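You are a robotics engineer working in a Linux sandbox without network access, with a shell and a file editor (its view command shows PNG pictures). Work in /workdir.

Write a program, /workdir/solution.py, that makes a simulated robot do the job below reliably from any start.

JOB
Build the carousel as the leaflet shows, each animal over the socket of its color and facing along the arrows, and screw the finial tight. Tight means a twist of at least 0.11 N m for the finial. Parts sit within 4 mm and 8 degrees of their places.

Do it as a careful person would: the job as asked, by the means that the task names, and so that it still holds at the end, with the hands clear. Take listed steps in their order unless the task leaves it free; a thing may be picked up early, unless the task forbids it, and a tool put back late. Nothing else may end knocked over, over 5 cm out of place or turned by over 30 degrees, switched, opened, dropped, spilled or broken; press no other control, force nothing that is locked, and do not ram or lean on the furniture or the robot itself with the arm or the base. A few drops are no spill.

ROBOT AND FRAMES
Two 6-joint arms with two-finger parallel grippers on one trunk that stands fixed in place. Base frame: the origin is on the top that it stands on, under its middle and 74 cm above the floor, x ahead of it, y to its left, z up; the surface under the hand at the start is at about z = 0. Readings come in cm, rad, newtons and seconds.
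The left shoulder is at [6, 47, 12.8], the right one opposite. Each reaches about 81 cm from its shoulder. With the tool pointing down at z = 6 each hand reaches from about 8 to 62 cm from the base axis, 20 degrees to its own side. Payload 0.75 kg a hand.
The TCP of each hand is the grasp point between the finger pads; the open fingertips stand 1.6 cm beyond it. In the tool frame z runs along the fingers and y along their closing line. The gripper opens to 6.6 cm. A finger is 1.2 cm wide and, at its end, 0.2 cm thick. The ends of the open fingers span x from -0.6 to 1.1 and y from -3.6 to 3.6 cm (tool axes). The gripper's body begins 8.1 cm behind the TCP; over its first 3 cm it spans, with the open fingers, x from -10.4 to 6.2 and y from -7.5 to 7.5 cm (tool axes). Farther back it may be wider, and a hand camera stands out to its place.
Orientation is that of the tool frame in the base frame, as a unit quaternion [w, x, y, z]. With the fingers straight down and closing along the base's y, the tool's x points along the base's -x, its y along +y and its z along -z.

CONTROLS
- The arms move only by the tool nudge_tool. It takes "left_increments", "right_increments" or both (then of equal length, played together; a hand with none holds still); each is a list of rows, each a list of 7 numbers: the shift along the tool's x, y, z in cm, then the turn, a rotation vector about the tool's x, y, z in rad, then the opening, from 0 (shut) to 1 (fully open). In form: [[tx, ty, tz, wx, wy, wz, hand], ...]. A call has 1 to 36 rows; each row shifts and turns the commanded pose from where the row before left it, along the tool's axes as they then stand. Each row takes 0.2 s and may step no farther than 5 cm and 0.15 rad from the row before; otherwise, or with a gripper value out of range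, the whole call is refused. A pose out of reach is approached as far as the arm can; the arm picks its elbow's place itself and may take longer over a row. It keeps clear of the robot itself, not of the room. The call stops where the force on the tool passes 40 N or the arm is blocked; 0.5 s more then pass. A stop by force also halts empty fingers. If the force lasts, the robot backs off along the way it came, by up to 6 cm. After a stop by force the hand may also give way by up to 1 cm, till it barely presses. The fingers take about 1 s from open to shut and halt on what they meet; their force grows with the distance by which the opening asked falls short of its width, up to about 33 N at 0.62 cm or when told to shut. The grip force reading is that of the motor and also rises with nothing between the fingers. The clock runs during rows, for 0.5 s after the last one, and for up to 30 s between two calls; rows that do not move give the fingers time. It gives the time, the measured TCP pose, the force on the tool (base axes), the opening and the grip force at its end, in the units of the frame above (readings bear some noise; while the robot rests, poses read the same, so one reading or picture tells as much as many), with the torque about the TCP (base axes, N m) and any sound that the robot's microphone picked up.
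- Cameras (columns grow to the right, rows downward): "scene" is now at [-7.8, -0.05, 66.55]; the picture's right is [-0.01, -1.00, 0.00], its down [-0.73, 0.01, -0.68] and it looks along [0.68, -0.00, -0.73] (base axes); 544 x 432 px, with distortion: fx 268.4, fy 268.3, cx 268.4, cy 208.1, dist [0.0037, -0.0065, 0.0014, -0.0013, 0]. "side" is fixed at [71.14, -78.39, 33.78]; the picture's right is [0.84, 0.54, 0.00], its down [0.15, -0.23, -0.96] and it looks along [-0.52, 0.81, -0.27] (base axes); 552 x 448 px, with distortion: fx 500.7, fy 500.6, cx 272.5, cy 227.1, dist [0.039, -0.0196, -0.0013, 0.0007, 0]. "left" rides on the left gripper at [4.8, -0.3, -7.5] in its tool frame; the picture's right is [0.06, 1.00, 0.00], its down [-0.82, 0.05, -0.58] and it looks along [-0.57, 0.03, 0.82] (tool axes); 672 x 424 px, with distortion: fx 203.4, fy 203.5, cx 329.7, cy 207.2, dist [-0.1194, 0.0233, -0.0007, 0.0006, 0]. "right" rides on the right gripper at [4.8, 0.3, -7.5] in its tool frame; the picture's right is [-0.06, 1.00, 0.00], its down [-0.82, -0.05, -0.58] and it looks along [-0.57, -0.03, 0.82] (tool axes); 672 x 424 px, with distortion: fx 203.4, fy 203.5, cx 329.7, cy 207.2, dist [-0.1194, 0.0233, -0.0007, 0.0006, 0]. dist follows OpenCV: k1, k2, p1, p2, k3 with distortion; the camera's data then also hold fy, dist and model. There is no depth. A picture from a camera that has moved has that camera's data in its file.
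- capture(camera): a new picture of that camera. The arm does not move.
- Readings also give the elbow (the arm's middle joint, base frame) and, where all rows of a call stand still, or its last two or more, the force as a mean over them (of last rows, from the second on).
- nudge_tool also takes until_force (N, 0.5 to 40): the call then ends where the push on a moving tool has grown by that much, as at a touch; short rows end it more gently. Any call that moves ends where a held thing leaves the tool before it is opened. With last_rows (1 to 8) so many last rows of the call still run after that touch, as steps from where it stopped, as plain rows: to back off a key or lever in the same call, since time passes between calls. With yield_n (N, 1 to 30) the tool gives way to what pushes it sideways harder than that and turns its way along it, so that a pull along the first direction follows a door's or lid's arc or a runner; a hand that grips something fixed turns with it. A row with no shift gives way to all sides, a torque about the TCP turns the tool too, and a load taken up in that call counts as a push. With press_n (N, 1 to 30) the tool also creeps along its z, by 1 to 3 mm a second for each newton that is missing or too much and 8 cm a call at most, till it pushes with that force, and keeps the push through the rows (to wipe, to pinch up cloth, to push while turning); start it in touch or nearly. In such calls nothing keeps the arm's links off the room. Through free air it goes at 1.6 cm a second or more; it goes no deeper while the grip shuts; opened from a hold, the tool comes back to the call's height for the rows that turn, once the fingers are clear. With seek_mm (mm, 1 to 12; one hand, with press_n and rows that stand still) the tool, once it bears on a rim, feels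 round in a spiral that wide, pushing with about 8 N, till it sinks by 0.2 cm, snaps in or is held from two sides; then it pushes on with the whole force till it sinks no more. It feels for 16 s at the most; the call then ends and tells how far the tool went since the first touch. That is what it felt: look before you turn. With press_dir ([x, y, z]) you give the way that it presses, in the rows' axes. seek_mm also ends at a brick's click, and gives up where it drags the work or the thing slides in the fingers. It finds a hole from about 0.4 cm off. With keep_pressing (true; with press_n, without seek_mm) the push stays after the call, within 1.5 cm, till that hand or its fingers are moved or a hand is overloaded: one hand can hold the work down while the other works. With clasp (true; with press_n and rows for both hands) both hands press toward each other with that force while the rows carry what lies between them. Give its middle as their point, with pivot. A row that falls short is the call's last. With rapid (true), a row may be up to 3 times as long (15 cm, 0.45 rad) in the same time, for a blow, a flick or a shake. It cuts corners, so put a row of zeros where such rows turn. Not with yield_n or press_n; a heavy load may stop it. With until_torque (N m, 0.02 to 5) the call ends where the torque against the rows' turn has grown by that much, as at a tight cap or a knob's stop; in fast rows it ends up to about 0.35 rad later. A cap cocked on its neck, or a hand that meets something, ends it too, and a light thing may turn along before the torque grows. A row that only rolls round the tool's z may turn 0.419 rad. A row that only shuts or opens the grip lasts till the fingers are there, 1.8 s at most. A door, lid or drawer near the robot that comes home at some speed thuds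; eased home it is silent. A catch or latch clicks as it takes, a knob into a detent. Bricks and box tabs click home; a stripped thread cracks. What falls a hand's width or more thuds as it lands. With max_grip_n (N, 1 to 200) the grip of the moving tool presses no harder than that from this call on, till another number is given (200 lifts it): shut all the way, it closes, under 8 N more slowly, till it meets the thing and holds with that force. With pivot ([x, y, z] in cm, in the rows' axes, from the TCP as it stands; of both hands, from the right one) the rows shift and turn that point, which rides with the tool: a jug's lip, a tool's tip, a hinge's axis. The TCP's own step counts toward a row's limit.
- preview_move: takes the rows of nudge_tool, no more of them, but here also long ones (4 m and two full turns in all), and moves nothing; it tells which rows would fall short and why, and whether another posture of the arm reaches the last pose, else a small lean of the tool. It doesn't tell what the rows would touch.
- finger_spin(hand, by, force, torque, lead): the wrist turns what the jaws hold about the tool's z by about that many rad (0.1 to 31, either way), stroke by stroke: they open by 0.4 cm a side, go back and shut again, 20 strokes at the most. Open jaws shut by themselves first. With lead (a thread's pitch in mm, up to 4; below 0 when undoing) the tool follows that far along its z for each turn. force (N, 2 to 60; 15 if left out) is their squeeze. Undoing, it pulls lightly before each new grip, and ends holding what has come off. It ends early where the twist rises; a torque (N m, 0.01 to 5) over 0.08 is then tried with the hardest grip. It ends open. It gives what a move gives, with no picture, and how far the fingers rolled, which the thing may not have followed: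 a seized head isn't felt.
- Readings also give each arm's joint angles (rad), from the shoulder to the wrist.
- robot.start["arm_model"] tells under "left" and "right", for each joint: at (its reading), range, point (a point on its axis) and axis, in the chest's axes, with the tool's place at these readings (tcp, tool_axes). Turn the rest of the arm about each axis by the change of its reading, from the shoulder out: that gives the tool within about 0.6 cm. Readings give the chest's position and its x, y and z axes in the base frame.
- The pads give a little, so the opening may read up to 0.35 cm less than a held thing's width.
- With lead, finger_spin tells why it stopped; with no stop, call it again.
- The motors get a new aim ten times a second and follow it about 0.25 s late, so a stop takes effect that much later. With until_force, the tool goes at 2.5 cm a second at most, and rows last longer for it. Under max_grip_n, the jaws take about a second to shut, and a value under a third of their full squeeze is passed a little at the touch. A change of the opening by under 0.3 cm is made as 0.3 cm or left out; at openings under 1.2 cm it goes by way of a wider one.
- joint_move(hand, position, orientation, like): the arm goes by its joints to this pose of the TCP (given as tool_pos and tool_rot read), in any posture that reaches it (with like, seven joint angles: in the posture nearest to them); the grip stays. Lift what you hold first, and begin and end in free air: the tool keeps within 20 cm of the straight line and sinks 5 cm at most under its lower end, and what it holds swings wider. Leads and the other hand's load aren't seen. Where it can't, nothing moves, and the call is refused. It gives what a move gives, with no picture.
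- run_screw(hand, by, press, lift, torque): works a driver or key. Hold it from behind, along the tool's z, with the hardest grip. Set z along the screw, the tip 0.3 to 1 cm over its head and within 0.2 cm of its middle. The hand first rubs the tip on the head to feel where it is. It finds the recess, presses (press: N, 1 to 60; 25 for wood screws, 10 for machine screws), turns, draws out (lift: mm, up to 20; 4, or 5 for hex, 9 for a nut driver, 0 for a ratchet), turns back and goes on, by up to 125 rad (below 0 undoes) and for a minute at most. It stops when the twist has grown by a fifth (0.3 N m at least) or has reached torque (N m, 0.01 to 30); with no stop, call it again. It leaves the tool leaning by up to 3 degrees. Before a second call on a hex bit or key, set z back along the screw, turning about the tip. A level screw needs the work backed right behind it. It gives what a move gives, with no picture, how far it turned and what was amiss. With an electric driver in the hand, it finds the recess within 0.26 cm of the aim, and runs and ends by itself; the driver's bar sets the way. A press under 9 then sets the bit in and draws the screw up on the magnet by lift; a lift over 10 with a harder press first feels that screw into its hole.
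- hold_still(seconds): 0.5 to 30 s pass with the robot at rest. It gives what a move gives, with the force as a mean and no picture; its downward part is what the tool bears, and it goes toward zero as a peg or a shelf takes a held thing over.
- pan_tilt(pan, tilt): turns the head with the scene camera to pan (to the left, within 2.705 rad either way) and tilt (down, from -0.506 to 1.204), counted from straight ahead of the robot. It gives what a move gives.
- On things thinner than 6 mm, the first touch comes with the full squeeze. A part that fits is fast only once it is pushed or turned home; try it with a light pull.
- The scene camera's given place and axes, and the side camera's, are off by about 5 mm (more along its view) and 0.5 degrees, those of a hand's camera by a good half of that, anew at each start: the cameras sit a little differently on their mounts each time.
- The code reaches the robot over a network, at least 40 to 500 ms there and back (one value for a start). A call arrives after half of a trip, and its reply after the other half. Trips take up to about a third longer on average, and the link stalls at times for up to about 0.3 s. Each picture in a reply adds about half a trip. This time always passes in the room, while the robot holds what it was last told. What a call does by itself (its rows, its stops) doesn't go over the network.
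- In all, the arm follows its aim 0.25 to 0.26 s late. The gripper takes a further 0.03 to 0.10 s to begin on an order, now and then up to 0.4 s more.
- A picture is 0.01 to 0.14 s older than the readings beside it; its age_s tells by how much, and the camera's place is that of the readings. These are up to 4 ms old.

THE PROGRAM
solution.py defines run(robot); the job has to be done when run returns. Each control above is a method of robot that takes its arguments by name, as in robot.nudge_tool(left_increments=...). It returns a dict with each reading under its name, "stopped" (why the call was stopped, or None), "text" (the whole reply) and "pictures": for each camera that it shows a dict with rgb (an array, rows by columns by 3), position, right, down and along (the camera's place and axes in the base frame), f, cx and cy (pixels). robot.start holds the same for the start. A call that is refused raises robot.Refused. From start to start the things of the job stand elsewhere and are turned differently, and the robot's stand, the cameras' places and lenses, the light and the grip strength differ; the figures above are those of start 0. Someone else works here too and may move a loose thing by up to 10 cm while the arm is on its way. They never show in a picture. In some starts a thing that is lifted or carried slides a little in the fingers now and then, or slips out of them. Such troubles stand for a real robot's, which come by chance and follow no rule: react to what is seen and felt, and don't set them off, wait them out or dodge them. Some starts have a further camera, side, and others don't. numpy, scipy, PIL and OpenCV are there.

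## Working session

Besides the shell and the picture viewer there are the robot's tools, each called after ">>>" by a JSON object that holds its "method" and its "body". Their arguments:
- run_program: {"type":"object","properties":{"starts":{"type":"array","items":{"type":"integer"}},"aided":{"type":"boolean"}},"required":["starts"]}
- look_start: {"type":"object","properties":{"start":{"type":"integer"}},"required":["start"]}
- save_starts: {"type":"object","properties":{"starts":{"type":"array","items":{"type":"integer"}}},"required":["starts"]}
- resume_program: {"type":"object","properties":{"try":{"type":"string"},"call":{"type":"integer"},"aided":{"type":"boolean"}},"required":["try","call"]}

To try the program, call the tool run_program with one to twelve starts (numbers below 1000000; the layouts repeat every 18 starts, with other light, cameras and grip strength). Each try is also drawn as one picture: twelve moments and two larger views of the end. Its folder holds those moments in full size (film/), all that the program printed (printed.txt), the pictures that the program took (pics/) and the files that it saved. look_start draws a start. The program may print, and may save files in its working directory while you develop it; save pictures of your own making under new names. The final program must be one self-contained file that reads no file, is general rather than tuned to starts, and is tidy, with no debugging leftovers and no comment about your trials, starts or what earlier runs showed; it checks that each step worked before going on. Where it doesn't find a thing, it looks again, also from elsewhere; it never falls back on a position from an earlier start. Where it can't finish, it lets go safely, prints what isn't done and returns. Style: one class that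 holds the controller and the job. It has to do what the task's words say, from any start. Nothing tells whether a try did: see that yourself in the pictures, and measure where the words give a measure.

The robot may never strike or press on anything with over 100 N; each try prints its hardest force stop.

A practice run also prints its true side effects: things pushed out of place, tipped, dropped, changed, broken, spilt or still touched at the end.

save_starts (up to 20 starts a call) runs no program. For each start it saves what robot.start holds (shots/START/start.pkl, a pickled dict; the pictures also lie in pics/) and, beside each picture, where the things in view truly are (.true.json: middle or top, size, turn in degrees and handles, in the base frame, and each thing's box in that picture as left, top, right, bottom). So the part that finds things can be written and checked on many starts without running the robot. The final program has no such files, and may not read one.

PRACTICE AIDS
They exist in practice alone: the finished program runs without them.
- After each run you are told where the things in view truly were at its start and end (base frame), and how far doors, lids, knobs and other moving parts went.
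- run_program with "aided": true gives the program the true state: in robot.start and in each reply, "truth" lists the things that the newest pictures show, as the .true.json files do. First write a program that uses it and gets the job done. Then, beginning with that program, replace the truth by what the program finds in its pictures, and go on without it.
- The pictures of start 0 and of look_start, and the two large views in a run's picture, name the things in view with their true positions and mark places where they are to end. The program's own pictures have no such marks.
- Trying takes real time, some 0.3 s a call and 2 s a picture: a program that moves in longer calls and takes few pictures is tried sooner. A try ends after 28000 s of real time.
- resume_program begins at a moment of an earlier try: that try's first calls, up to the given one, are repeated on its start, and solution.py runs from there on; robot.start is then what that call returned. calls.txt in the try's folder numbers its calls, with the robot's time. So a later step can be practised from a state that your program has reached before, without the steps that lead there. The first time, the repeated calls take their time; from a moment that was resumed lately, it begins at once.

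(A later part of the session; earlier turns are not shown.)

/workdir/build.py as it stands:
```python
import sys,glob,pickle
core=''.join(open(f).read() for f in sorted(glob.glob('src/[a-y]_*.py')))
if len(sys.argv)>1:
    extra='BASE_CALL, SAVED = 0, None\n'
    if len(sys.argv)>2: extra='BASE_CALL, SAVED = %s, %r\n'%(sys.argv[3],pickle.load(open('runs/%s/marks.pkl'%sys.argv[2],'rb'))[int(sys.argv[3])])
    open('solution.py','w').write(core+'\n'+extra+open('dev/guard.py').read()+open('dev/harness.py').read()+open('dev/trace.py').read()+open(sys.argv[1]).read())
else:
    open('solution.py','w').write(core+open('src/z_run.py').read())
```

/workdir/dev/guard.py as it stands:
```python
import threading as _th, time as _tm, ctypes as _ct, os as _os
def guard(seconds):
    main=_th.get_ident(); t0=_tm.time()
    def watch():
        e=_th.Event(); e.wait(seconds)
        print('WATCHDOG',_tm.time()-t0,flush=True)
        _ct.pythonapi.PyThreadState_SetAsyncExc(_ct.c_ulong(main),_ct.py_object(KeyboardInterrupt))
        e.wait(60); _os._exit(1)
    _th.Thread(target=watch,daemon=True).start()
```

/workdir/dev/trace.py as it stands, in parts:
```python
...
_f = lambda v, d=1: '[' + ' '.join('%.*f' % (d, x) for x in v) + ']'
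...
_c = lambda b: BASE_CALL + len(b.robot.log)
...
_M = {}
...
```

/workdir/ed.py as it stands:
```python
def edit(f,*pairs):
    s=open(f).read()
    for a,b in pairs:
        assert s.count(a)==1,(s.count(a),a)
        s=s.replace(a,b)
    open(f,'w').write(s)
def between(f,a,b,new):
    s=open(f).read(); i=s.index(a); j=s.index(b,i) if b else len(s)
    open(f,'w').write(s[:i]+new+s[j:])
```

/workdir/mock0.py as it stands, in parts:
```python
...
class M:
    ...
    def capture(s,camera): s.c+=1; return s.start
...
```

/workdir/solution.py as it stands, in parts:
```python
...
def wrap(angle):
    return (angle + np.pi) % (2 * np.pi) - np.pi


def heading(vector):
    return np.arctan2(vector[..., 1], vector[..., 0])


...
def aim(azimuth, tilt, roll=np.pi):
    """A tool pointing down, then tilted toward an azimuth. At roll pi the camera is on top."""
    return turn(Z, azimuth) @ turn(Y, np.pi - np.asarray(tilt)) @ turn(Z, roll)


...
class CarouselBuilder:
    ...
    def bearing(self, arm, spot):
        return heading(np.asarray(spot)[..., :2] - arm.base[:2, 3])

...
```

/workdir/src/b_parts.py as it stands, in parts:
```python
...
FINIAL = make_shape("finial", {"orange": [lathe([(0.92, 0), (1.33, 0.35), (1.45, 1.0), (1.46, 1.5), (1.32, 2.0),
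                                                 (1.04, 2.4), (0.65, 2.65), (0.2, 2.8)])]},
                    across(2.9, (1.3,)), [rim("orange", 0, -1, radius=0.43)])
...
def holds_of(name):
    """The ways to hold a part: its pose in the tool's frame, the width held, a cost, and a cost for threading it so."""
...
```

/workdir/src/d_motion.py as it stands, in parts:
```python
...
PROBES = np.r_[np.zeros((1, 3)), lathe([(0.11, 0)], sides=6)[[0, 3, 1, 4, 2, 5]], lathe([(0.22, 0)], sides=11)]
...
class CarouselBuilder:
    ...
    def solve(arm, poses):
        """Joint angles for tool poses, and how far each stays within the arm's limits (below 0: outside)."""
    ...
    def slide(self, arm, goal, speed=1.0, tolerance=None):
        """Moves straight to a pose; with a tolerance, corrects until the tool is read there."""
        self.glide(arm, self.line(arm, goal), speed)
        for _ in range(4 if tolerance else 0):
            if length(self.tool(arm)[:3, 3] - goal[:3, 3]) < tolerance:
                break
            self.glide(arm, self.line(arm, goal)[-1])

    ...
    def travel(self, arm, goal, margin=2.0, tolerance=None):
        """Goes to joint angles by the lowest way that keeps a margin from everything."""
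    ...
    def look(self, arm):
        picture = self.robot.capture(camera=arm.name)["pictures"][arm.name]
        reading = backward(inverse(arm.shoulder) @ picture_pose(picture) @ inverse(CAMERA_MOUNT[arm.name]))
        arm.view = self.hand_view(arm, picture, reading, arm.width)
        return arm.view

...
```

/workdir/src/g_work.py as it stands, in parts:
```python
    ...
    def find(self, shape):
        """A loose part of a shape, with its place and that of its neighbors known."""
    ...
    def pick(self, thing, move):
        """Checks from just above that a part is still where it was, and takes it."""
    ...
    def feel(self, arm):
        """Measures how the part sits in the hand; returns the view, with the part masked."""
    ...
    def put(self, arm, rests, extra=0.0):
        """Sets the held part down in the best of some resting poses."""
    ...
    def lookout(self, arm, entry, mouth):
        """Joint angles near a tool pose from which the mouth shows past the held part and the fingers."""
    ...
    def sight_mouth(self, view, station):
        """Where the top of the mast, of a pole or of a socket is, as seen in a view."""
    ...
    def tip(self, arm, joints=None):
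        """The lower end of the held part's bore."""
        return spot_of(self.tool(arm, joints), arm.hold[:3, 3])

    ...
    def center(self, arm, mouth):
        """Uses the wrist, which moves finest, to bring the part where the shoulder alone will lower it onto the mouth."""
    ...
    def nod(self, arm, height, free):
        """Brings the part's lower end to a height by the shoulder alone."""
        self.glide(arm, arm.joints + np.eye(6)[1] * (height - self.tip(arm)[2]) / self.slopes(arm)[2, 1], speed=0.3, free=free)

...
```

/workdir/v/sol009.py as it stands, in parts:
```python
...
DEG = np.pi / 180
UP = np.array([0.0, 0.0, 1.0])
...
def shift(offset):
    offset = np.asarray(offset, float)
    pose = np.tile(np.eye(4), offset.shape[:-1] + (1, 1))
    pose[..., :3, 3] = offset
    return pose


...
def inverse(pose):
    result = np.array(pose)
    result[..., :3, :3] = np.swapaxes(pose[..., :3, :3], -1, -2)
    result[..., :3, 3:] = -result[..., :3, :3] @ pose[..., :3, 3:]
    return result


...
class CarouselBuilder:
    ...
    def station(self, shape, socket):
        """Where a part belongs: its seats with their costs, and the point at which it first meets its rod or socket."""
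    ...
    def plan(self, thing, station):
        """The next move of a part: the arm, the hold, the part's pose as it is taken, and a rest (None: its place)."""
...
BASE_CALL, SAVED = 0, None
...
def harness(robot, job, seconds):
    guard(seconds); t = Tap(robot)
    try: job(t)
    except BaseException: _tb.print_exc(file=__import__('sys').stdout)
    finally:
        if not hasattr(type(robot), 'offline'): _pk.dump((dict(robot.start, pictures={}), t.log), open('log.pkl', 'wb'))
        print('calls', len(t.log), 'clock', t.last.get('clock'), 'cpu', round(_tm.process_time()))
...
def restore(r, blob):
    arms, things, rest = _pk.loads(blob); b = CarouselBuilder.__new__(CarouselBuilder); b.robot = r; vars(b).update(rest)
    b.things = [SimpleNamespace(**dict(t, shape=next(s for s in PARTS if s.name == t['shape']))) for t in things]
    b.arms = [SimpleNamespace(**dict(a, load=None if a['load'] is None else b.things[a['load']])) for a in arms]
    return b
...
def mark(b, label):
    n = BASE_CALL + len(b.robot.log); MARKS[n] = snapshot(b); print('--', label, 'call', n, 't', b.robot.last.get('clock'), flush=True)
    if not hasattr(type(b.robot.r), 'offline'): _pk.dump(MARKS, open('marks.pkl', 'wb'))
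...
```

```bash
cd /workdir && ls runs/ runs/012_start4 runs/012_start4/film && cat runs/012_start4/printed.txt | tail -n 190 | cut -c1-220; cat t25.py t27.py t24.py
```

```text
runs/:
002_start0
003_start0
004_start0
004_start3
005_start0
005_start3
006_start13
006_start2
006_start7
006_start8
007_start0
007_start13
007_start3
007_start6
008_start13
008_start4
008_start6
009_start0
009_start4
010_start4
011_start0
011_start4
011_start9
012_start0
012_start4
012_start9

runs/012_start4:
calls.txt
film
film.png
log.pkl
marks.pkl
pics
printed.txt
solution.py
views.pkl

runs/012_start4/film:
00_0s.png
01_48s.png
02_139s.png
03_226s.png
04_407s.png
05_585s.png
06_745s.png
07_880s.png
08_1147s.png
09_1388s.png
10_1643s.png
11_1773s.png
  release 310 [0.53 -5.83 4.61] F [3 -14 -1]
  yaw -174.6 -> -173.7 
  verify 313 [0.7 -2.1 -0.7 -0.4 -1.3 -0.2] sh 0.75 cov [1.00 0.81]
-- pole green call 313 t 526.1
 plan left cost 0.9 w 0.8 at [6.5 36.5 1.2] lean 0 
  feel 323 [0.0 0.8 -0.5 0.4 1.5 0.4] sh 0.91 w 0.69
  feel 325 [0.5 0.0 0.2 0.1 1.4 0.1] sh 0.81 w 0.69
  mouth [-0.8 -2.1] sh 0.86
  feel 327 [-0.2 -0.1 -0.2 -0.1 -1.0 -0.1] sh 0.83 w 0.69
  enter False [-1.3 0.1 -1.7]6N [-2.2 1.2 -1.1]3N
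  feel 344 [0.4 -0.2 0.1 -0.0 1.1 -0.0] sh 0.85 w 0.69
  mouth [-1.3 -1.9] sh 0.84
  feel 346 [-0.1 -0.1 -0.1 -0.1 -0.4 -0.1] sh 0.73 w 0.69
  enter False [1.3 0.0 -1.4]6N [1.0 0.5 -1.3]5N [-1.5 0.6 -1.4]6N [-0.6 0.5 -1.1]5N [-1.2 -1.0 -1.2]6N [-0.8 0.3 -1.5]5N [-0.8 -0.8 -1.3]4N
  feel 379 [-0.3 0.1 -0.2 0.0 -1.1 0.0] sh 0.84 w 0.69
  mouth [-1.8 -2.0] sh 0.84
  feel 382 [-0.2 -0.0 -0.2 -0.0 -0.8 -0.0] sh 0.94 w 0.69
  enter True [0.9 1.7 -8.5]-0N [0.1 2.4 -11.4]1N
  release 390 [5.64 0.62 4.62] F [9 -6 -0]
  yaw -173.0 -> -171.9 
  verify 393 [2.7 -2.1 0.4 -0.1 -0.5 -0.2] sh 0.72 cov [1.00 0.82]
-- pole yellow call 393 t 652.3
 plan left cost 0.9 w 0.8 at [12.5 36.5 1.2] lean 0 
  feel 401 [-0.9 1.1 -0.7 0.6 2.2 0.6] sh 0.93 w 0.66
  feel 404 [0.0 -0.1 -0.1 -0.1 0.2 -0.0] sh 0.94 w 0.66
  mouth [-1.6 -2.3] sh 0.94
  feel 406 [-0.2 0.1 0.2 0.1 -0.1 0.0] sh 0.79 w 0.66
  enter True [-0.2 0.6 -5.1]4N [-0.8 0.5 -7.8]3N
  release 410 [-0.95 5.50 4.74] F [3 -9 -1]
  yaw -172.1 -> -170.0 
  verify 413 [1.1 -2.6 -0.7 -0.6 -1.0 -0.1] sh 0.78 cov [1.00 0.74]
-- short bead yellow call 413 t 682.1
  yaw -170.0 -> -168.6 head
 examine 419 short bead -> short bead [-16.5 -13.9 0.1] lean 0
 plan left cost 2.2 w 1.9 at [-16.5 -13.9 0.1] lean 0 
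  feel 433 [-0.7 0.5 0.3 -0.0 -1.4 0.0] sh 0.66 w 1.77
  feel 436 [-1.2 0.2 0.5 -0.0 7.9 -0.0] sh 0.62 w 1.77
  yaw -168.6 -> -170.4 
  mouth [-1.5 -1.8] sh 0.68
  feel 438 [-1.0 0.0 0.4 -0.0 8.2 -0.0] sh 0.60 w 1.77
  enter True [1.3 -1.7 -6.2]2N [1.3 -1.8 -7.8]4N
  release 446 [-0.50 5.31 6.66] F [2 -4 9]
  yaw -170.4 -> -165.1 
  verify 449 [0.0 0.0 0.0 0.0 0.0 0.0] sh 0.00 cov [0.17 0.00]
-- short bead pink call 449 t 744.4
 examine 455 short bead -> short bead [3.1 -33.9 1.3] lean 0
 examine 459 canopy -> canopy [9.0 -22.1 1.4] lean 0
 examine 463 crown ring -> crown ring [8.3 -37.4 1.4] lean 0
 plan right cost 2.2 w 1.9 at [3.1 -33.9 1.3] lean 0 
  feel 471 [-1.4 0.4 0.0 -0.0 -1.7 -0.0] sh 0.69 w 1.77
  feel 473 [-0.1 -0.0 0.4 -0.0 -2.0 0.0] sh 0.56 w 1.77
  mouth [-0.7 -4.0] sh 0.74
  feel 475 [-0.1 0.1 0.1 0.0 -0.2 0.0] sh 0.56 w 1.77
  enter False [0.1 -1.9 -1.0]3N [0.2 -1.7 -0.7]4N
  feel 490 [0.0 0.1 0.0 0.0 -0.4 0.0] sh 0.58 w 1.77
  mouth [-1.2 -2.8] sh 0.79
  feel 492 [0.1 -0.1 -0.1 -0.0 0.4 -0.0] sh 0.51 w 1.77
  enter True [0.3 -1.4 -7.8]1N [0.1 -1.6 -12.2]-1N
  release 500 [1.43 -5.22 8.15] F [1 1 3]
  verify 503 [-1.8 0.7 -0.4 0.1 -0.0 -0.5] sh 0.84 cov [0.11 0.71]
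-- long bead green call 503 t 833.9
  yaw -164.4 -> -162.8 head
 examine 508 long bead -> long bead [20.1 -43.0 0.3] lean 0
 plan right cost 2.3 w 1.9 at [20.1 -43.0 0.3] lean 0 
  feel 519 [-1.9 0.1 -0.3 -0.0 0.2 -0.0] sh 0.74 w 1.68
  feel 521 [-0.2 0.3 -0.1 0.1 0.1 0.0] sh 0.77 w 1.68
  mouth [-1.2 -4.2] sh 0.78
  feel 527 [-0.0 -0.0 0.1 -0.0 0.1 -0.0] sh 0.70 w 1.68
  enter False [-0.4 1.0 0.2]3N [0.0 -0.6 -1.0]3N
  feel 541 [0.0 -0.1 0.1 0.0 0.2 0.0] sh 0.75 w 1.68
  mouth [-1.1 -4.4] sh 0.73
  feel 544 [0.0 0.1 0.0 0.1 -0.3 0.1] sh 0.66 w 1.68
  enter False [0.4 0.1 0.3]2N [1.6 0.1 -0.9]2N [-3.8 -1.3 -0.8]-2N [0.2 -1.5 2.9]1N [-1.1 -2.8 4.7]3N [-0.5 -0.5 -1.3]0N [2.2 -1.7 -1.3]1N
  feel 591 [-0.0 -0.1 0.0 -0.1 0.0 -0.0] sh 0.76 w 1.68
  mouth [-1.3 -5.3] sh 0.79
  feel 594 [-0.1 -0.0 0.1 -0.0 -0.1 -0.0] sh 0.71 w 1.68
  enter True [3.2 1.1 -1.3]2N [2.7 1.9 -1.7]1N [1.0 0.9 -0.4]2N [0.2 1.4 -5.3]0N [0.1 1.0 -8.8]-3N
  release 620 [5.62 1.73 10.84] F [2 1 4]
  verify 623 [0.0 0.0 0.0 0.0 0.0 0.0] sh 0.00 cov [0.00 0.00]
-- long bead blue call 623 t 1026.9
  yaw -162.8 -> -156.3 head
 examine 628 long bead -> long bead [-8.3 -24.8 1.3] lean 0
 plan right cost 1.3 w 1.9 at [-8.3 -24.8 1.3] lean 0 
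  feel 640 [1.6 0.3 0.4 0.0 0.5 -0.0] sh 0.83 w 1.80
  feel 643 [-0.2 0.2 0.3 0.0 0.6 0.0] sh 0.71 w 1.80
  yaw -156.3 -> -162.9 
  mouth [-1.6 -2.8] sh 0.65
  feel 645 [-0.1 -0.0 0.1 -0.1 -0.6 -0.1] sh 0.74 w 1.80
  enter True [0.0 -0.8 -8.6]-1N [-0.4 -0.9 -11.2]1N
  release 651 [-5.62 -1.38 6.27] F [-1 1 4]
  yaw -162.9 -> -168.1 
  verify 654 [-0.0 -0.0 0.0 0.0 0.0 0.0] sh 0.00 cov [0.00 0.00]
-- rabbit pink call 654 t 1073.0
 plan left cost 14.3 w 5.1 at [-8.2 43.9 0.8] lean 90 rest [0.5 22.0 1.2]
  feel 665 [-0.6 0.5 -1.4 -0.0 -0.6 -0.0] sh 0.65 w 5.01
  feel 667 [-0.1 0.1 0.1 -0.1 -0.0 0.5] sh 0.71 w 5.01
  release 669 [0.66 21.84 1.31] F [0 1 5]
 examine 675 rabbit -> rabbit [0.6 21.7 1.3] lean 0
-- rabbit pink call 675 t 1113.4
 plan left cost 1.8 w 1.6 at [0.6 21.7 1.3] lean 0 
  feel 683 [0.0 0.4 0.5 0.1 -0.1 0.2] sh 0.79 w 1.56
  feel 685 [-0.1 0.1 0.4 0.2 -0.1 -0.2] sh 0.79 w 1.56
  mouth [-0.3 -1.5] sh 0.95
  feel 688 [-0.2 0.0 0.3 0.2 0.0 -0.1] sh 0.76 w 1.56
  enter True [-0.8 0.9 -4.7]-2N [-0.7 1.0 -8.1]-2N
  release 696 [1.55 -5.91 8.04] F [1 -2 4]
  verify 699 [1.1 -1.2 -0.1 -0.1 0.0 -0.9] sh 0.88 cov [0.60 0.70]
-- duck yellow call 699 t 1147.0
 examine 705 finial -> finial [-3.6 -39.3 1.3] lean 0
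 plan right cost 7.3 w 1.6 at [-3.9 -32.5 1.3] lean 0 rest [-20.5 -15.5 0.0]
  feel 716 [0.1 0.4 -0.9 0.0 1.0 0.1] sh 0.88 w 1.56
  feel 718 [-0.3 0.0 0.4 -0.1 -0.0 0.0] sh 0.92 w 1.56
  release 720 [-20.41 -15.49 0.13] F [0 -2 12]
 examine 726 duck -> duck [-20.3 -15.6 -0.1] lean 0
-- duck yellow call 726 t 1186.8
  yaw -168.0 -> -163.2 head
 plan left cost 1.5 w 1.6 at [-20.3 -15.6 -0.1] lean 0 
  feel 738 [-0.7 0.5 -0.0 -0.0 0.3 0.2] sh 0.83 w 1.56
  feel 741 [-0.4 0.0 0.9 0.1 8.6 0.0] sh 0.75 w 1.56
  mouth [1.0 -0.7] sh 0.92
  feel 743 [-0.1 -0.0 0.2 0.1 -0.1 0.0] sh 0.76 w 1.56
  enter False [0.5 0.8 -3.6]5N [1.2 1.2 -4.1]6N [-0.5 1.1 -2.9]1N
  feel 753 [0.0 0.1 -0.0 0.1 0.6 -0.0] sh 0.71 w 1.56
  mouth [-0.1 -1.5] sh 0.76
  feel 755 [-0.1 -0.1 0.1 0.1 0.0 0.1] sh 0.77 w 1.56
  enter False [-1.4 -0.6 -3.3]4N [0.4 -0.3 -4.0]6N [0.7 -1.2 -3.8]3N [1.5 -1.0 -4.6]7N [-1.7 1.1 -2.7]3N [0.1 2.4 -4.2]3N [1.2 2.5 -4.5]6N [-1.2 0.2 -2.2]2N [-1.8 -0.0 -4.2]5N [-0.6 0.5 -4.6]7N [-0.7 -0.9 -3.9]2N [1.7 -0
  feel 800 [0.1 0.1 -0.1 0.1 0.6 -0.0] sh 0.74 w 1.56
  mouth [-4.3 -4.5] sh 0.65
  feel 802 [-0.1 -0.1 0.1 0.1 0.3 0.0] sh 0.76 w 1.56
  enter True [2.0 2.9 -4.0]4N [3.8 3.2 -4.7]8N [0.9 2.2 -4.0]2N [2.0 2.1 -4.6]6N [1.0 2.4 -4.2]1N [1.3 2.5 -6.3]2N [-1.2 3.9 -3.5]5N [-0.3 3.9 -3.7]6N [-2.5 2.2 -3.5]4N [-0.9 2.6 -4.0]7N [-3.4 1.5 -3.6]3N [-2.4 1.8 -4.0]
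  release 864 [-1.61 5.59 7.20] F [-0 -1 5]
  verify 867 [4.0 0.6 -6.1 0.0 0.1 4.1] sh 0.65 cov [0.63 0.83]
-- snail green call 867 t 1419.2
 examine 873 snail -> snail [-17.6 -38.4 0.0] lean 0
 plan right cost 7.0 w 1.6 at [-17.6 -38.4 0.0] lean 0 rest [-20.6 -15.6 0.0]
  feel 888 [-0.0 0.4 3.1 -0.2 2.7 0.2] sh 0.87 w 1.56
  feel 890 [-0.3 0.0 0.7 -0.1 0.7 -0.0] sh 0.91 w 1.53
  release 892 [-20.69 -15.52 0.08] F [1 1 12]
 examine 898 snail -> snail [-20.6 -15.7 0.1] lean 0
-- snail green call 898 t 1469.7
  yaw -163.2 -> -154.7 head
 plan left cost 1.2 w 1.6 at [-20.6 -15.7 0.1] lean 0 
  feel 913 [-0.4 0.5 0.2 0.1 0.1 0.1] sh 0.72 w 1.53
  feel 915 [-0.3 0.2 0.6 0.1 0.2 0.0] sh 0.68 w 1.53
  mouth [0.6 -7.0] sh 0.93
  feel 917 [-0.3 0.1 0.2 0.1 0.7 0.0] sh 0.68 w 1.53
  enter True [0.2 0.6 -4.1]1N [1.2 1.6 -9.6]0N
  release 925 [5.18 2.11 8.90] F [2 -0 4]
  verify 928 [-3.9 1.9 -0.0 -0.4 0.6 -0.5] sh 0.79 cov [0.64 0.72]
-- whale blue call 928 t 1511.4
  yaw -154.7 -> -156.4 head
 plan right cost 1.3 w 1.6 at [-16.6 10.1 0.1] lean 0 
  feel 942 [0.9 0.4 -0.4 -0.0 -1.1 0.2] sh 0.82 w 1.56
  feel 945 [0.0 0.1 -0.3 -0.1 -0.2 0.0] sh 0.83 w 1.56
  yaw -156.4 -> -159.1 
  mouth [-0.9 -2.9] sh 0.81
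  feel 947 [0.1 -0.1 0.1 0.0 0.4 -0.1] sh 0.78 w 1.56
  enter True [0.2 -0.8 -5.4]3N [0.2 -1.1 -9.4]2N
  release 954 [-5.57 -1.91 9.00] F [2 1 4]
  yaw -159.1 -> -161.0 
  verify 957 [1.2 -0.7 0.6 -0.0 -0.3 2.3] sh 0.81 cov [0.68 0.70]
-- canopy None call 957 t 1560.0
  yaw -161.0 -> -148.0 head
 plan right cost 1.2 w 2.6 at [9.0 -22.1 1.4] lean 0 
  feel 967 [-0.8 0.5 -1.0 0.1 0.3 -0.2] sh 0.72 w 2.55
  feel 969 [-3.6 0.0 3.3 0.2 0.4 -0.1] sh 0.73 w 2.52
  mouth [-0.1 -3.8] sh 0.53
  feel 972 [-0.0 -0.1 0.2 0.1 -0.1 0.1] sh 0.62 w 2.52
  enter False [0.1 -0.8 1.9]3N [0.6 -0.4 1.8]0N
  feel 988 [0.0 -0.0 0.1 0.3 -1.4 -0.0] sh 0.65 w 2.52
  mouth [-1.8 -3.6] sh 0.72
  feel 991 [0.0 0.1 -0.0 0.0 0.2 -0.1] sh 0.62 w 2.52
  enter False [0.2 1.0 -5.9]-1N [0.4 1.2 -6.0]1N [2.1 -1.1 6.9]5N [-1.5 -0.1 -1.3]-1N [-0.5 0.3 -1.2]-1N [1.3 -1.0 6.9]3N [-0.1 -0.2 6.2]9N [-1.9 -1.5 -3.8]7N [-1.8 -1.5 -3.8]7N
  feel 1032 [-1.1 -0.1 1.8 0.1 6.5 0.2] sh 0.61 w 2.52
  mouth [-2.3 -2.7] sh 0.72
  feel 1035 [-0.2 0.1 0.1 0.0 0.4 -0.1] sh 0.60 w 2.52
  enter True [2.8 -0.3 1.9]2N [0.7 0.9 -2.7]1N [0.9 -0.3 -5.8]-5N [1.4 0.0 -7.1]-1N
  release 1059 [-0.05 -0.19 15.46] F [1 5 2]
  verify 1062 [-3.6 -2.1 1.5 -0.0 -0.5 1.1] sh 0.75 cov [0.61 0.91]
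-- crown ring None call 1062 t 1725.7
 plan right cost 1.8 w 2.8 at [8.3 -37.4 1.4] lean 0 
  feel 1071 [-1.1 0.4 -0.4 0.0 0.0 0.0] sh 0.74 w 2.70
  feel 1073 [-0.6 -0.1 1.1 -0.0 -0.5 0.0] sh 0.70 w 2.70
  mouth [-0.4 -3.2] sh 0.63
  feel 1078 [-0.2 0.1 0.3 0.1 -0.2 0.0] sh 0.80 w 2.70
  enter True [0.3 -1.6 0.4]0N [-0.9 0.2 -3.4]0N [-0.7 0.6 -7.1]2N
  release 1089 [-0.03 -0.18 19.54] F [4 10 6]
  verify 1092 [-2.7 -2.2 -1.4 0.0 -0.1 0.3] sh 0.69 cov [1.00 0.75]
-- end call 1092 t 1765.9
calls 1094 clock 1773.3 cpu 51
# montage: python3 t25.py [cols=4] [half=100] RUN:call,call RUN:call...
from t24 import *; from dbg import *; from solution import *
opt=dict(a.split('=') for a in sys.argv[1:] if '=' in a); ims=[]; half=int(opt.get('half',100)); size=int(opt.get('size',400))
for a in sys.argv[1:]:
    if '=' in a: continue
    run,cs=a.split(':'); V=load(run); calls=sorted(V)
    for c in map(int,cs.split(',')):
        v=V[c]; items=[]
        if v.by!='head':
            a=v.arm; nxt=V[calls[min(calls.index(c)+1,len(calls)-1)]].b; na=next(x for x in nxt.arms if x.name==a.name)
            if a.load: items=[(a.load.shape.pieces,v.tool@na.hold,(0,255,0))]
        if opt.get('all'): items+=[(t.shape.pieces,t.pose,(0,255,255)) for t in v.b.things if t.sure and (v.by=='head' or t is not v.arm.load)]
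        centre=(336,int(opt.get('y',190))) if v.by!='head' else project(v,[(0,0,8)])[0]
        im=show(v,items,centre,half,size/2/half); cv2.putText(im,str(c),(5,20),0,.7,(0,255,255),2); ims.append(im)
mont(ims,int(opt.get('cols',4)),'v/a.png')
# log listing: python3 t27.py RUN a b
import pickle,sys,numpy as np
from scipy.spatial.transform import Rotation as R
np.set_printoptions(precision=2,suppress=True,linewidth=200)
st,log=pickle.load(open('runs/%s/log.pkl'%sys.argv[1],'rb')); base=int(sys.argv[4]) if len(sys.argv)>4 else 0
for i,(n,k,x) in enumerate(log,1+base):
    if not int(sys.argv[2])<=i<=int(sys.argv[3]): continue
    if isinstance(x,str): print(i,n,x); continue
    if n=='capture': print(i,'capture',k); continue
    h='left' if 'left_increments' in k or k.get('hand')=='left' else 'right'
    print(i,n[:6],h[0],len(k.get(h+'_increments',[])),'t%.0f'%x['clock'],np.array(x[h+'_tool_pos']),'F',np.array(x[h+'_force']).round(0),'T',np.array(x[h+'_torque']),'w %.2f g %.0f'%(x[h+'_width'],x[h+'_finger_force']),x['stopped'] or '',x.get('sound',''), x['text'][:150] if 'out of' in x['text'] or 'short' in x['text'] else '')
# replay a run with its own program, collecting views
import sys,importlib.util,io,contextlib,pickle,numpy as np
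from replay import Replay
def collect(d):
    sp=importlib.util.spec_from_file_location('old',d+'/solution.py'); M=importlib.util.module_from_spec(sp); sp.loader.exec_module(M)
    out=[]; L=M.CarouselBuilder.look; H=M.CarouselBuilder.head_view
    def look(b,arm):
        v=L(b,arm); f=sys._getframe(1).f_code.co_name
        out.append(dict(call=M.BASE_CALL+len(b.robot.log),by=f,picture=v.picture,reading=v.reading,arm=arm.name,width=arm.width,state=M.snapshot(b))); return v
    def head(b):
        v=H(b); out.append(dict(call=M.BASE_CALL+len(b.robot.log),by='head',picture=v.picture,pose=v.pose,free=v.free.copy(),state=M.snapshot(b))); return v
    M.CarouselBuilder.look=look; M.CarouselBuilder.head_view=head; M.guard=lambda s:None
    with contextlib.redirect_stdout(io.StringIO()): M.run(Replay(d))
    pickle.dump(out,open(d+'/views.pkl','wb')); return out
def load(d):
    import os,solution as S
    d='runs/'+d; out=pickle.load(open(d+'/views.pkl','rb')) if os.path.exists(d+'/views.pkl') else collect(d); V={}
    first=next((o for o in out if o['by'] not in('calibrate',)),out[-1])
    for o in out:
        b=S.restore(None,(first if o['by']=='calibrate' else o)['state'])
        if o['by']=='head': v=S.make_view(o['picture'],o['pose'],b.head_gain); v.free=o['free']
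        else: arm=next(a for a in b.arms if a.name==o['arm']); v=b.hand_view(arm,o['picture'],o['reading'],o['width']); v.arm=arm
        v.b=b; v.by=o['by']; v.call=o['call']; V[o['call']]=v
    return V
if __name__=='__main__':
    V=load(sys.argv[1]); print([(c,v.by) for c,v in V.items()])
```

```bash
cd /workdir && cat > dev/e6.py <<'EOF'
def st(b, arm, tag):
    x = b.robot.last
    print(tag, _c(b), 'tip', _f(b.tip(arm), 2), 'F', _f(x[arm.name + '_force']), 'T', _f(x[arm.name + '_torque'], 2), 'w %.2f' % arm.width, 'lag', _f(arm.command - arm.reading, 3), x.get('stopped'), x.get('sound', ''))
def job(r):
    b = restore(r, SAVED)
    holds = holds_of('finial')
    tilt = np.arccos(-holds.poses[:, 2, 2]) / DEG
    holds.threading[tilt > 1] = np.inf
    th = b.find(FINIAL); station = b.station(FINIAL, None); m = b.plan(th, station); print(m.hold); b.pick(th, m)
    if m.rest is not None:
        b.put(m.arm, m.rest[None]); th = b.find(FINIAL); m = b.plan(th, station); print(m.hold); b.pick(th, m)
    arm = m.arm
    mark(b, 'picked')
    entries = shift(station.depth * UP) @ station.seats @ inverse(arm.hold)
    joints, room = b.solve(arm, shift(1.3 * UP) @ entries)
    print(np.c_[joints, room])
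    best = np.argmin(np.abs(joints[:, 5] + 1.5) + 99 * (room < 0.0))
    b.travel(arm, b.lookout(arm, entries[best], station.mouth), margin=1.5)
    view = b.feel(arm); mouth, share = b.sight_mouth(view, station)
    entry = shift(mouth - station.seats[best, :3, 3]) @ station.seats[best]
    b.slide(arm, shift(1.3 * UP) @ entry @ inverse(arm.hold), tolerance=0.3)
    b.feel(arm)
    b.slide(arm, shift(0.6 * UP) @ entry @ inverse(arm.hold), tolerance=0.2)
    b.mouth = mouth
    mark(b, 'above')
    for probe in PROBES[:7]:
        b.center(arm, mouth + probe); st(b, arm, 'centred')
        _M.update(mouth=mouth, log=[])
        b.nod(arm, mouth[2] - 0.9, False); st(b, arm, 'down')
        b.look(arm)
        try: r.capture(camera='side')
        except Exception as e: print(e)
        b.nod(arm, mouth[2] + 0.6, True)
    mark(b, 'end')
def run(robot): harness(robot, job, 1500)
EOF
python3 build.py dev/e6.py 012_start4 1092 && python3 -c "import solution" && tail -n 5 runs/012_start4/calls.txt && ls runs/012_start4/pics | grep -c side; ls shots/4/pics
```

```text
1090 1764.7 s nudge_tool
1091 1765.9 s nudge_tool
1092 1766.1 s capture
1093 1767.0 s nudge_tool
1094 1773.3 s nudge_tool
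2
000_left.json
000_left.png
000_left.true.json
000_right.json
000_right.png
000_right.true.json
000_scene.json
000_scene.png
000_scene.true.json
000_side.json
000_side.png
000_side.true.json
```

>>> {"method": "resume_program", "body": {"try": "012_start4", "call": 1092, "aided": true}}

```text
start 4: the program ran to its end; ended at 1766 s after 1 calls; force stops 0; side effects: none; picture: runs/013_start4/film.png
truly, at the start (base frame, cm): brass washer middle [26.0, 17.0, 2.2], turned -90.0 degrees; carousel platform middle [43.5, 26.5, 2.7], turned -70.0 degrees; column drum middle [51.5, 1.5, 3.0], turned 163.0 degrees; column drum middle [49.2, 9.0, 3.0], turned -90.0 degrees; striped canopy middle [43.5, -17.5, 3.3], turned -90.0 degrees; crown ring middle [42.8, -32.8, 1.8], turned 177.0 degrees; carousel pole middle [29.0, 41.0, 5.8], turned -90.0 degrees; short bead middle [18.0, -9.4, 0.6], turned 19.0 degrees; wooden duck middle [30.7, -28.0, 3.1], turned 24.0 degrees; carousel pole middle [35.0, 41.0, 5.8], turned -90.0 degrees; long bead middle [26.2, -20.3, 2.6], turned 179.0 degrees; wooden whale middle [18.0, 14.6, 1.6], turned -119.0 degrees; carousel pole middle [41.0, 41.0, 5.8], turned -90.0 degrees; short bead middle [37.7, -29.3, 1.8], turned 21.0 degrees; wooden rabbit middle [26.3, 50.2, 0.8], turned -177.0 degrees; carousel pole middle [47.0, 41.0, 5.8], turned -90.0 degrees
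truly, at the end (base frame, cm): brass washer middle [34.5, 4.2, 3.6], turned -102.0 degrees; carousel platform middle [34.5, 4.3, 5.3], turned -161.0 degrees; column drum middle [34.5, 4.2, 8.6], turned -139.0 degrees; column drum middle [34.5, 4.2, 12.2], turned -37.0 degrees; striped canopy middle [34.5, 4.2, 16.1], turned -34.0 degrees; crown ring middle [34.5, 4.3, 18.8], turned -88.0 degrees; carousel pole middle [29.0, 2.6, 9.2], turned 127.0 degrees; short bead middle [35.3, 9.2, 5.2], turned 25.0 degrees; wooden duck middle [32.5, 9.8, 7.9], turned -160.0 degrees; carousel pole middle [36.3, -1.2, 9.2], turned -136.0 degrees; long bead middle [29.0, 2.5, 7.4], turned 80.0 degrees; wooden whale middle [29.0, 2.6, 10.4], turned -69.0 degrees; carousel pole middle [40.0, 6.2, 9.2], turned -83.0 degrees; short bead middle [36.3, -1.2, 6.6], turned 164.0 degrees; wooden rabbit middle [36.3, -1.2, 9.2], turned 16.0 degrees; carousel pole middle [32.6, 9.8, 9.2], turned -22.0 degrees
Traceback (most recent call last):
  File "solution.py", line 1501, in harness
    try: job(t)
         ~~~^^^
  File "solution.py", line 1553, in job
    th = b.find(FINIAL); station = b.station(FINIAL, None); m = b.plan(th, station); print(m.hold); b.pick(th, m)
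                                                                ~~~~~~^^^^^^^^^^^^^
  File "solution.py", line 1528, in g
    r = f(b, *a, **k); after(b, r, x, *a, **k); return r
  File "solution.py", line 1278, in plan
    raise Setback(f"no way to take the {shape.name} to its place")
<run_path>.Setback: no way to take the finial to its place
calls 1 clock 1766.1 cpu 21
```

```bash
cd /workdir && cat > t30.py <<'EOF'
from solution import *
b=restore(None,SAVED)
for off in [(0,0),(0,-5),(-5,-5)]:
  for arm in b.arms:
    base=arm.base.copy(); arm.base=shift([-off[0],-off[1],0])@base
    for tilt in (0,5,7.5,10,15,22.5,30):
      out=[]
      for roll in (np.pi,0):
        az=np.arange(-180,180,5)
        tools=shift([0,0,20.3+1.3])@aim(b.bearing(arm,(0,0,0))+az*DEG,tilt*DEG,roll)@shift([-0.35,0,-1.0])
        j,room=b.solve(arm,tools)
        ok=room>0.03
        out.append((az[ok].min(),az[ok].max(),ok.sum(),round(room.max(),2)) if ok.any() else None)
      print(off,arm.name,tilt,[None if o is None else tuple(map(float,o)) for o in out])
    arm.base=base
EOF
python3 t30.py
```

```text
(0, 0) left 0 [(-150.0, 150.0, 58.0, 0.09), (-170.0, 170.0, 58.0, 0.09)]
(0, 0) left 5 [(-95.0, 95.0, 36.0, 0.22), (-100.0, 100.0, 41.0, 0.19)]
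(0, 0) left 7.5 [(-95.0, 95.0, 36.0, 0.26), (-95.0, 95.0, 39.0, 0.23)]
(0, 0) left 10 [(-95.0, 95.0, 36.0, 0.29), (-95.0, 95.0, 39.0, 0.27)]
(0, 0) left 15 [(-90.0, 90.0, 34.0, 0.35), (-90.0, 90.0, 37.0, 0.35)]
(0, 0) left 22.5 [(-90.0, 90.0, 34.0, 0.44), (-90.0, 90.0, 37.0, 0.44)]
(0, 0) left 30 [(-90.0, 90.0, 36.0, 0.51), (-90.0, 90.0, 37.0, 0.52)]
(0, 0) right 0 [None, None]
(0, 0) right 5 [None, None]
(0, 0) right 7.5 [None, None]
(0, 0) right 10 [None, None]
(0, 0) right 15 [None, None]
(0, 0) right 22.5 [(-35.0, 35.0, 12.0, 0.19), (-30.0, 30.0, 13.0, 0.16)]
(0, 0) right 30 [(-50.0, 50.0, 19.0, 0.3), (-50.0, 50.0, 21.0, 0.3)]
(0, -5) left 0 [None, None]
(0, -5) left 5 [None, None]
(0, -5) left 7.5 [None, None]
(0, -5) left 10 [(-20.0, 20.0, 6.0, 0.05), None]
(0, -5) left 15 [(-50.0, 50.0, 18.0, 0.2), (-40.0, 40.0, 17.0, 0.17)]
(0, -5) left 22.5 [(-65.0, 65.0, 24.0, 0.32), (-60.0, 60.0, 25.0, 0.31)]
(0, -5) left 30 [(-70.0, 70.0, 28.0, 0.4), (-70.0, 70.0, 29.0, 0.41)]
(0, -5) right 0 [None, None]
(0, -5) right 5 [None, None]
(0, -5) right 7.5 [(-30.0, 30.0, 10.0, 0.07), None]
(0, -5) right 10 [(-45.0, 45.0, 16.0, 0.14), (-35.0, 35.0, 15.0, 0.09)]
(0, -5) right 15 [(-60.0, 60.0, 22.0, 0.24), (-55.0, 55.0, 23.0, 0.23)]
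(0, -5) right 22.5 [(-70.0, 70.0, 27.0, 0.35), (-70.0, 70.0, 29.0, 0.34)]
(0, -5) right 30 [(-75.0, 75.0, 29.0, 0.43), (-75.0, 75.0, 31.0, 0.44)]
(-5, -5) left 0 [None, None]
(-5, -5) left 5 [(-50.0, 50.0, 18.0, 0.09), (-15.0, 15.0, 7.0, 0.04)]
(-5, -5) left 7.5 [(-60.0, 60.0, 22.0, 0.18), (-50.0, 50.0, 21.0, 0.12)]
(-5, -5) left 10 [(-70.0, 70.0, 26.0, 0.22), (-65.0, 65.0, 27.0, 0.2)]
(-5, -5) left 15 [(-75.0, 75.0, 28.0, 0.3), (-75.0, 75.0, 31.0, 0.29)]
(-5, -5) left 22.5 [(-80.0, 80.0, 30.0, 0.39), (-80.0, 80.0, 33.0, 0.39)]
(-5, -5) left 30 [(-85.0, 85.0, 34.0, 0.47), (-80.0, 80.0, 33.0, 0.48)]
(-5, -5) right 0 [None, None]
(-5, -5) right 5 [(-80.0, 80.0, 30.0, 0.18), (-75.0, 75.0, 31.0, 0.13)]
(-5, -5) right 7.5 [(-80.0, 80.0, 30.0, 0.22), (-80.0, 80.0, 33.0, 0.2)]
(-5, -5) right 10 [(-85.0, 85.0, 32.0, 0.26), (-80.0, 80.0, 33.0, 0.24)]
(-5, -5) right 15 [(-85.0, 85.0, 32.0, 0.33), (-85.0, 85.0, 35.0, 0.32)]
(-5, -5) right 22.5 [(-85.0, 85.0, 33.0, 0.41), (-85.0, 85.0, 35.0, 0.42)]
(-5, -5) right 30 [(-90.0, 90.0, 35.0, 0.49), (-90.0, 90.0, 37.0, 0.5)]
```

```bash
cd /workdir && python3 - <<'EOF'
from ed import *
edit('dev/e6.py',
("    holds.threading[tilt > 1] = np.inf\n", "    holds.threading[np.abs(tilt - 22.5) > 1] = np.inf\n"),
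("""    print(np.c_[joints, room])
    best = np.argmin(np.abs(joints[:, 5] + 1.5) + 99 * (room < 0.0))
""", """    az = wrap(heading(entries[:, :3, 2]) - b.bearing(arm, (0, 0, 0))); print(np.c_[joints, room, az / DEG][room > 0])
    best = np.argmin(np.abs(az - 45 * DEG) + 99 * (room < 0.03))
"""))
EOF
python3 build.py dev/e6.py 012_start4 1092 && python3 - <<'EOF'
from solution import *
b=restore(None,SAVED)
holds = holds_of('finial'); tilt = np.arccos(-holds.poses[:, 2, 2]) / DEG
holds.threading[np.abs(tilt - 22.5) > 1] = np.inf
th=next(t for t in b.things if t.shape is FINIAL); m=b.plan(th,b.station(FINIAL,None)); print(m.hold)
EOF
```

```text
 plan right cost 2.4 w 2.9 at [-3.6 -39.3 1.3] lean 0 
[[ 0.92  0.    0.38 -0.15]
 [ 0.   -1.    0.   -0.  ]
 [ 0.38  0.   -0.92  2.2 ]
 [ 0.    0.    0.    1.  ]]
```

>>> {"method": "resume_program", "body": {"try": "012_start4", "call": 1092, "aided": true}}

```text
start 4: the program ran to its end; ended at 1870 s after 71 calls; force stops 0; side effects: cr finial is still touched; cr finial does not stay where it was left; picture: runs/014_start4/film.png
truly, at the start (base frame, cm): brass washer middle [26.0, 17.0, 2.2], turned -90.0 degrees; carousel platform middle [43.5, 26.5, 2.7], turned -70.0 degrees; column drum middle [51.5, 1.5, 3.0], turned 163.0 degrees; column drum middle [49.2, 9.0, 3.0], turned -90.0 degrees; striped canopy middle [43.5, -17.5, 3.3], turned -90.0 degrees; crown ring middle [42.8, -32.8, 1.8], turned 177.0 degrees; carousel pole middle [29.0, 41.0, 5.8], turned -90.0 degrees; short bead middle [18.0, -9.4, 0.6], turned 19.0 degrees; wooden duck middle [30.7, -28.0, 3.1], turned 24.0 degrees; carousel pole middle [35.0, 41.0, 5.8], turned -90.0 degrees; long bead middle [26.2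, -20.3, 2.6], turned 179.0 degrees; wooden whale middle [18.0, 14.6, 1.6], turned -119.0 degrees; carousel pole middle [41.0, 41.0, 5.8], turned -90.0 degrees; short bead middle [37.7, -29.3, 1.8], turned 21.0 degrees; wooden rabbit middle [26.3, 50.2, 0.8], turned -177.0 degrees; carousel pole middle [47.0, 41.0, 5.8], turned -90.0 degrees
truly, at the end (base frame, cm): carousel platform middle [34.5, 4.2, 5.3], turned -161.0 degrees; column drum middle [34.5, 4.2, 8.6], turned -139.0 degrees; column drum middle [34.5, 4.2, 12.2], turned -36.0 degrees; striped canopy middle [34.5, 4.2, 16.1], turned -34.0 degrees; crown ring middle [34.5, 4.2, 18.8], turned -87.0 degrees; short bead middle [35.5, 8.9, 5.2], turned 25.0 degrees; wooden duck middle [32.6, 9.6, 7.9], turned -160.0 degrees; carousel pole middle [36.4, -1.3, 9.2], turned -139.0 degrees; long bead middle [29.1, 2.3, 7.4], turned 80.0 degrees; wooden whale middle [29.1, 2.4, 10.4], turned -69.0 degrees; short bead middle [36.4, -1.4, 6.6], turned 164.0 degrees; wooden rabbit middle [36.4, -1.4, 9.2], turned 16.0 degrees; carousel pole middle [32.7, 9.5, 9.2], turned -24.0 degrees; long bead middle [40.1, 6.0, 7.4], turned 110.0 degrees; wooden snail middle [40.0, 6.0, 10.4], turned 112.0 degrees; finial middle [34.5, 4.2, 21.7], turned -117.0 degrees
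.9 at [-3.6 -39.3 1.3] lean 0 
[[ 0.92  0.    0.38 -0.15]
 [ 0.   -1.    0.   -0.  ]
 [ 0.38  0.   -0.92  2.2 ]
 [ 0.    0.    0.    1.  ]]
  feel 1101 [2.0 0.2 -0.4 0.0 -0.4 0.0] sh 0.97 w 2.76
-- picked call 1101 t 1780.4
[[  1.17   0.66   0.62  -0.23   1.54  -2.54   0.07 -31.65]
 [  1.13   0.58   0.74  -0.13   1.43  -2.81   0.17 -16.65]
 [  1.04   0.57   0.76   0.11   1.42   2.87   0.16  13.35]
 [  1.     0.63   0.66   0.22   1.51   2.59   0.1   28.35]]
  feel 1103 [0.5 0.2 0.8 0.0 0.0 -0.0] sh 0.86 w 2.76
  mouth [-1.0 -3.2] sh 0.55
  feel 1105 [-0.3 0.0 0.4 0.0 0.0 -0.0] sh 0.94 w 2.76
-- above call 1107 t 1788.1
centred 1111 tip [-0.13 -0.33 21.37] F [5.5 9.8 1.5] T [0.26 -0.06 -0.01] w 2.76 lag [0.006 -0.039 0.014 -0.002 0.014 0.002] None 
down 1112 tip [0.07 -0.37 20.71] F [-4.1 -7.4 7.7] T [-0.29 0.20 0.09] w 2.76 lag [0.009 0.002 0.023 -0.000 0.004 0.003] None 
centred 1119 tip [0.13 -0.41 20.73] F [10.8 15.9 5.8] T [-0.19 0.20 0.06] w 2.76 lag [0.008 -0.038 0.011 0.002 0.012 -0.004] None 
down 1120 tip [0.23 -0.40 20.73] F [-4.3 -8.9 6.0] T [-0.14 0.11 0.04] w 2.76 lag [0.009 -0.006 0.032 0.001 -0.003 0.003] None 
centred 1127 tip [-0.22 -0.51 21.08] F [1.1 1.8 -0.4] T [0.04 0.10 -0.01] w 2.76 lag [0.007 -0.033 0.018 -0.000 0.004 -0.002] None 
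down 1128 tip [0.01 -0.34 20.67] F [-5.2 -9.1 8.6] T [-0.12 0.24 0.05] w 2.76 lag [0.008 0.002 0.030 0.000 0.004 0.000] None 
centred 1135 tip [-0.14 -0.28 20.87] F [1.4 3.0 -1.3] T [0.25 -0.08 -0.05] w 2.76 lag [0.007 -0.032 0.016 0.002 0.013 -0.001] None 
down 1136 tip [0.05 -0.15 20.66] F [2.4 1.7 16.1] T [-0.25 0.18 0.05] w 2.79 lag [0.010 0.003 0.036 -0.002 0.004 -0.001] None 
centred 1143 tip [-0.36 -0.54 20.73] F [-4.1 -4.5 -4.6] T [0.42 -0.04 -0.10] w 2.76 lag [0.002 -0.029 0.029 -0.006 0.009 -0.002] None 
down 1144 tip [-0.24 -0.31 20.55] F [-1.6 0.3 15.7] T [0.10 0.16 0.04] w 2.76 lag [0.001 0.009 0.037 -0.005 0.013 0.000] None 
centred 1151 tip [-0.07 -0.19 20.56] F [-0.3 3.2 -1.0] T [0.33 -0.05 -0.01] w 2.76 lag [0.002 -0.030 0.019 -0.007 0.014 0.004] None 
down 1152 tip [-0.05 -0.18 20.54] F [-0.2 0.9 17.3] T [-0.20 0.25 0.07] w 2.76 lag [0.001 0.008 0.029 -0.003 0.007 0.003] None 
centred 1159 tip [-0.10 -0.43 20.56] F [7.7 16.5 8.9] T [-0.21 0.19 0.08] w 2.76 lag [-0.005 -0.023 0.005 -0.001 0.022 0.006] None 
down 1160 tip [-0.11 -0.36 20.53] F [-8.3 -12.0 5.1] T [0.13 0.03 0.01] w 2.76 lag [-0.005 -0.003 0.030 -0.002 0.004 -0.001] None 
-- end call 1163 t 1869.9
calls 71 clock 1869.9 cpu 1
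```

```bash
cd /workdir && ls runs/014_start4/pics | tail -n 30; python3 - <<'EOF'
import glob,cv2,numpy as np
fs=sorted(glob.glob('runs/014_start4/pics/*side.png'))[-7:]; rs=sorted(glob.glob('runs/014_start4/pics/*right.png'))[-7:]
im=cv2.imread(fs[-1]); print(im.shape)
a=[cv2.resize(cv2.imread(f)[120:220,215:315],None,fx=4,fy=4,interpolation=cv2.INTER_CUBIC) for f in (fs[0],fs[3],fs[-1])]
b=[cv2.resize(cv2.imread(f)[90:290,236:436],None,fx=2,fy=2,interpolation=cv2.INTER_CUBIC) for f in (rs[0],rs[3],rs[-1])]
cv2.imwrite('v/a.png',np.vstack([np.hstack(a),np.hstack(b)]))
EOF
```

```text
1170_right.json
1170_right.png
1178_right.json
1178_right.png
1179_side.json
1179_side.png
1186_right.json
1186_right.png
1187_side.json
1187_side.png
1194_right.json
1194_right.png
1195_side.json
1195_side.png
1202_right.json
1202_right.png
1203_side.json
1203_side.png
1210_right.json
1210_right.png
1211_side.json
1211_side.png
1218_right.json
1218_right.png
1219_side.json
1219_side.png
1227_right.json
1227_right.png
1228_side.json
1228_side.png
(448, 552, 3)
```

View /workdir/v/a.png

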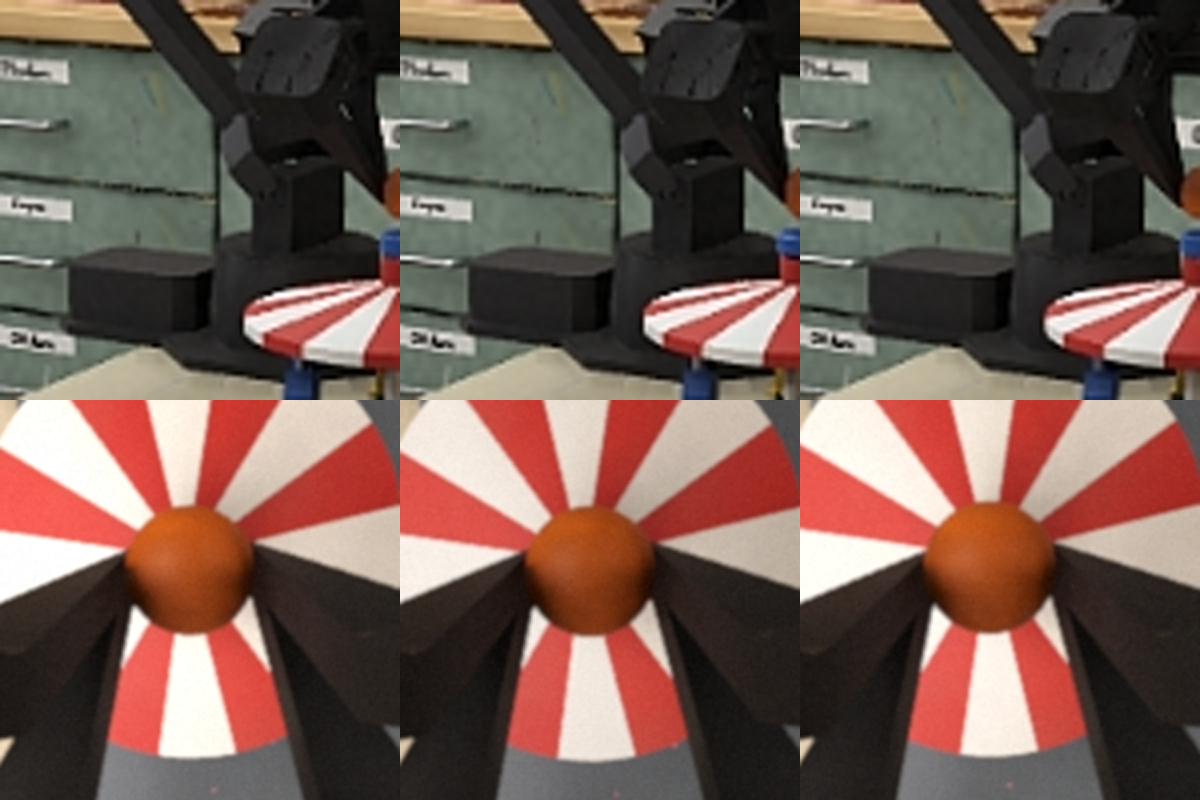

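```bash
cd /workdir && python3 - <<'EOF'
import glob,cv2,numpy as np
fs=sorted(glob.glob('runs/014_start4/pics/*side.png'))[-7:]
a=[cv2.resize(cv2.imread(f)[140:200,295:335],None,fx=5,fy=5,interpolation=cv2.INTER_CUBIC) for f in fs]
cv2.imwrite('v/a.png',np.hstack(a))
EOF
```

```text
(no output)
```

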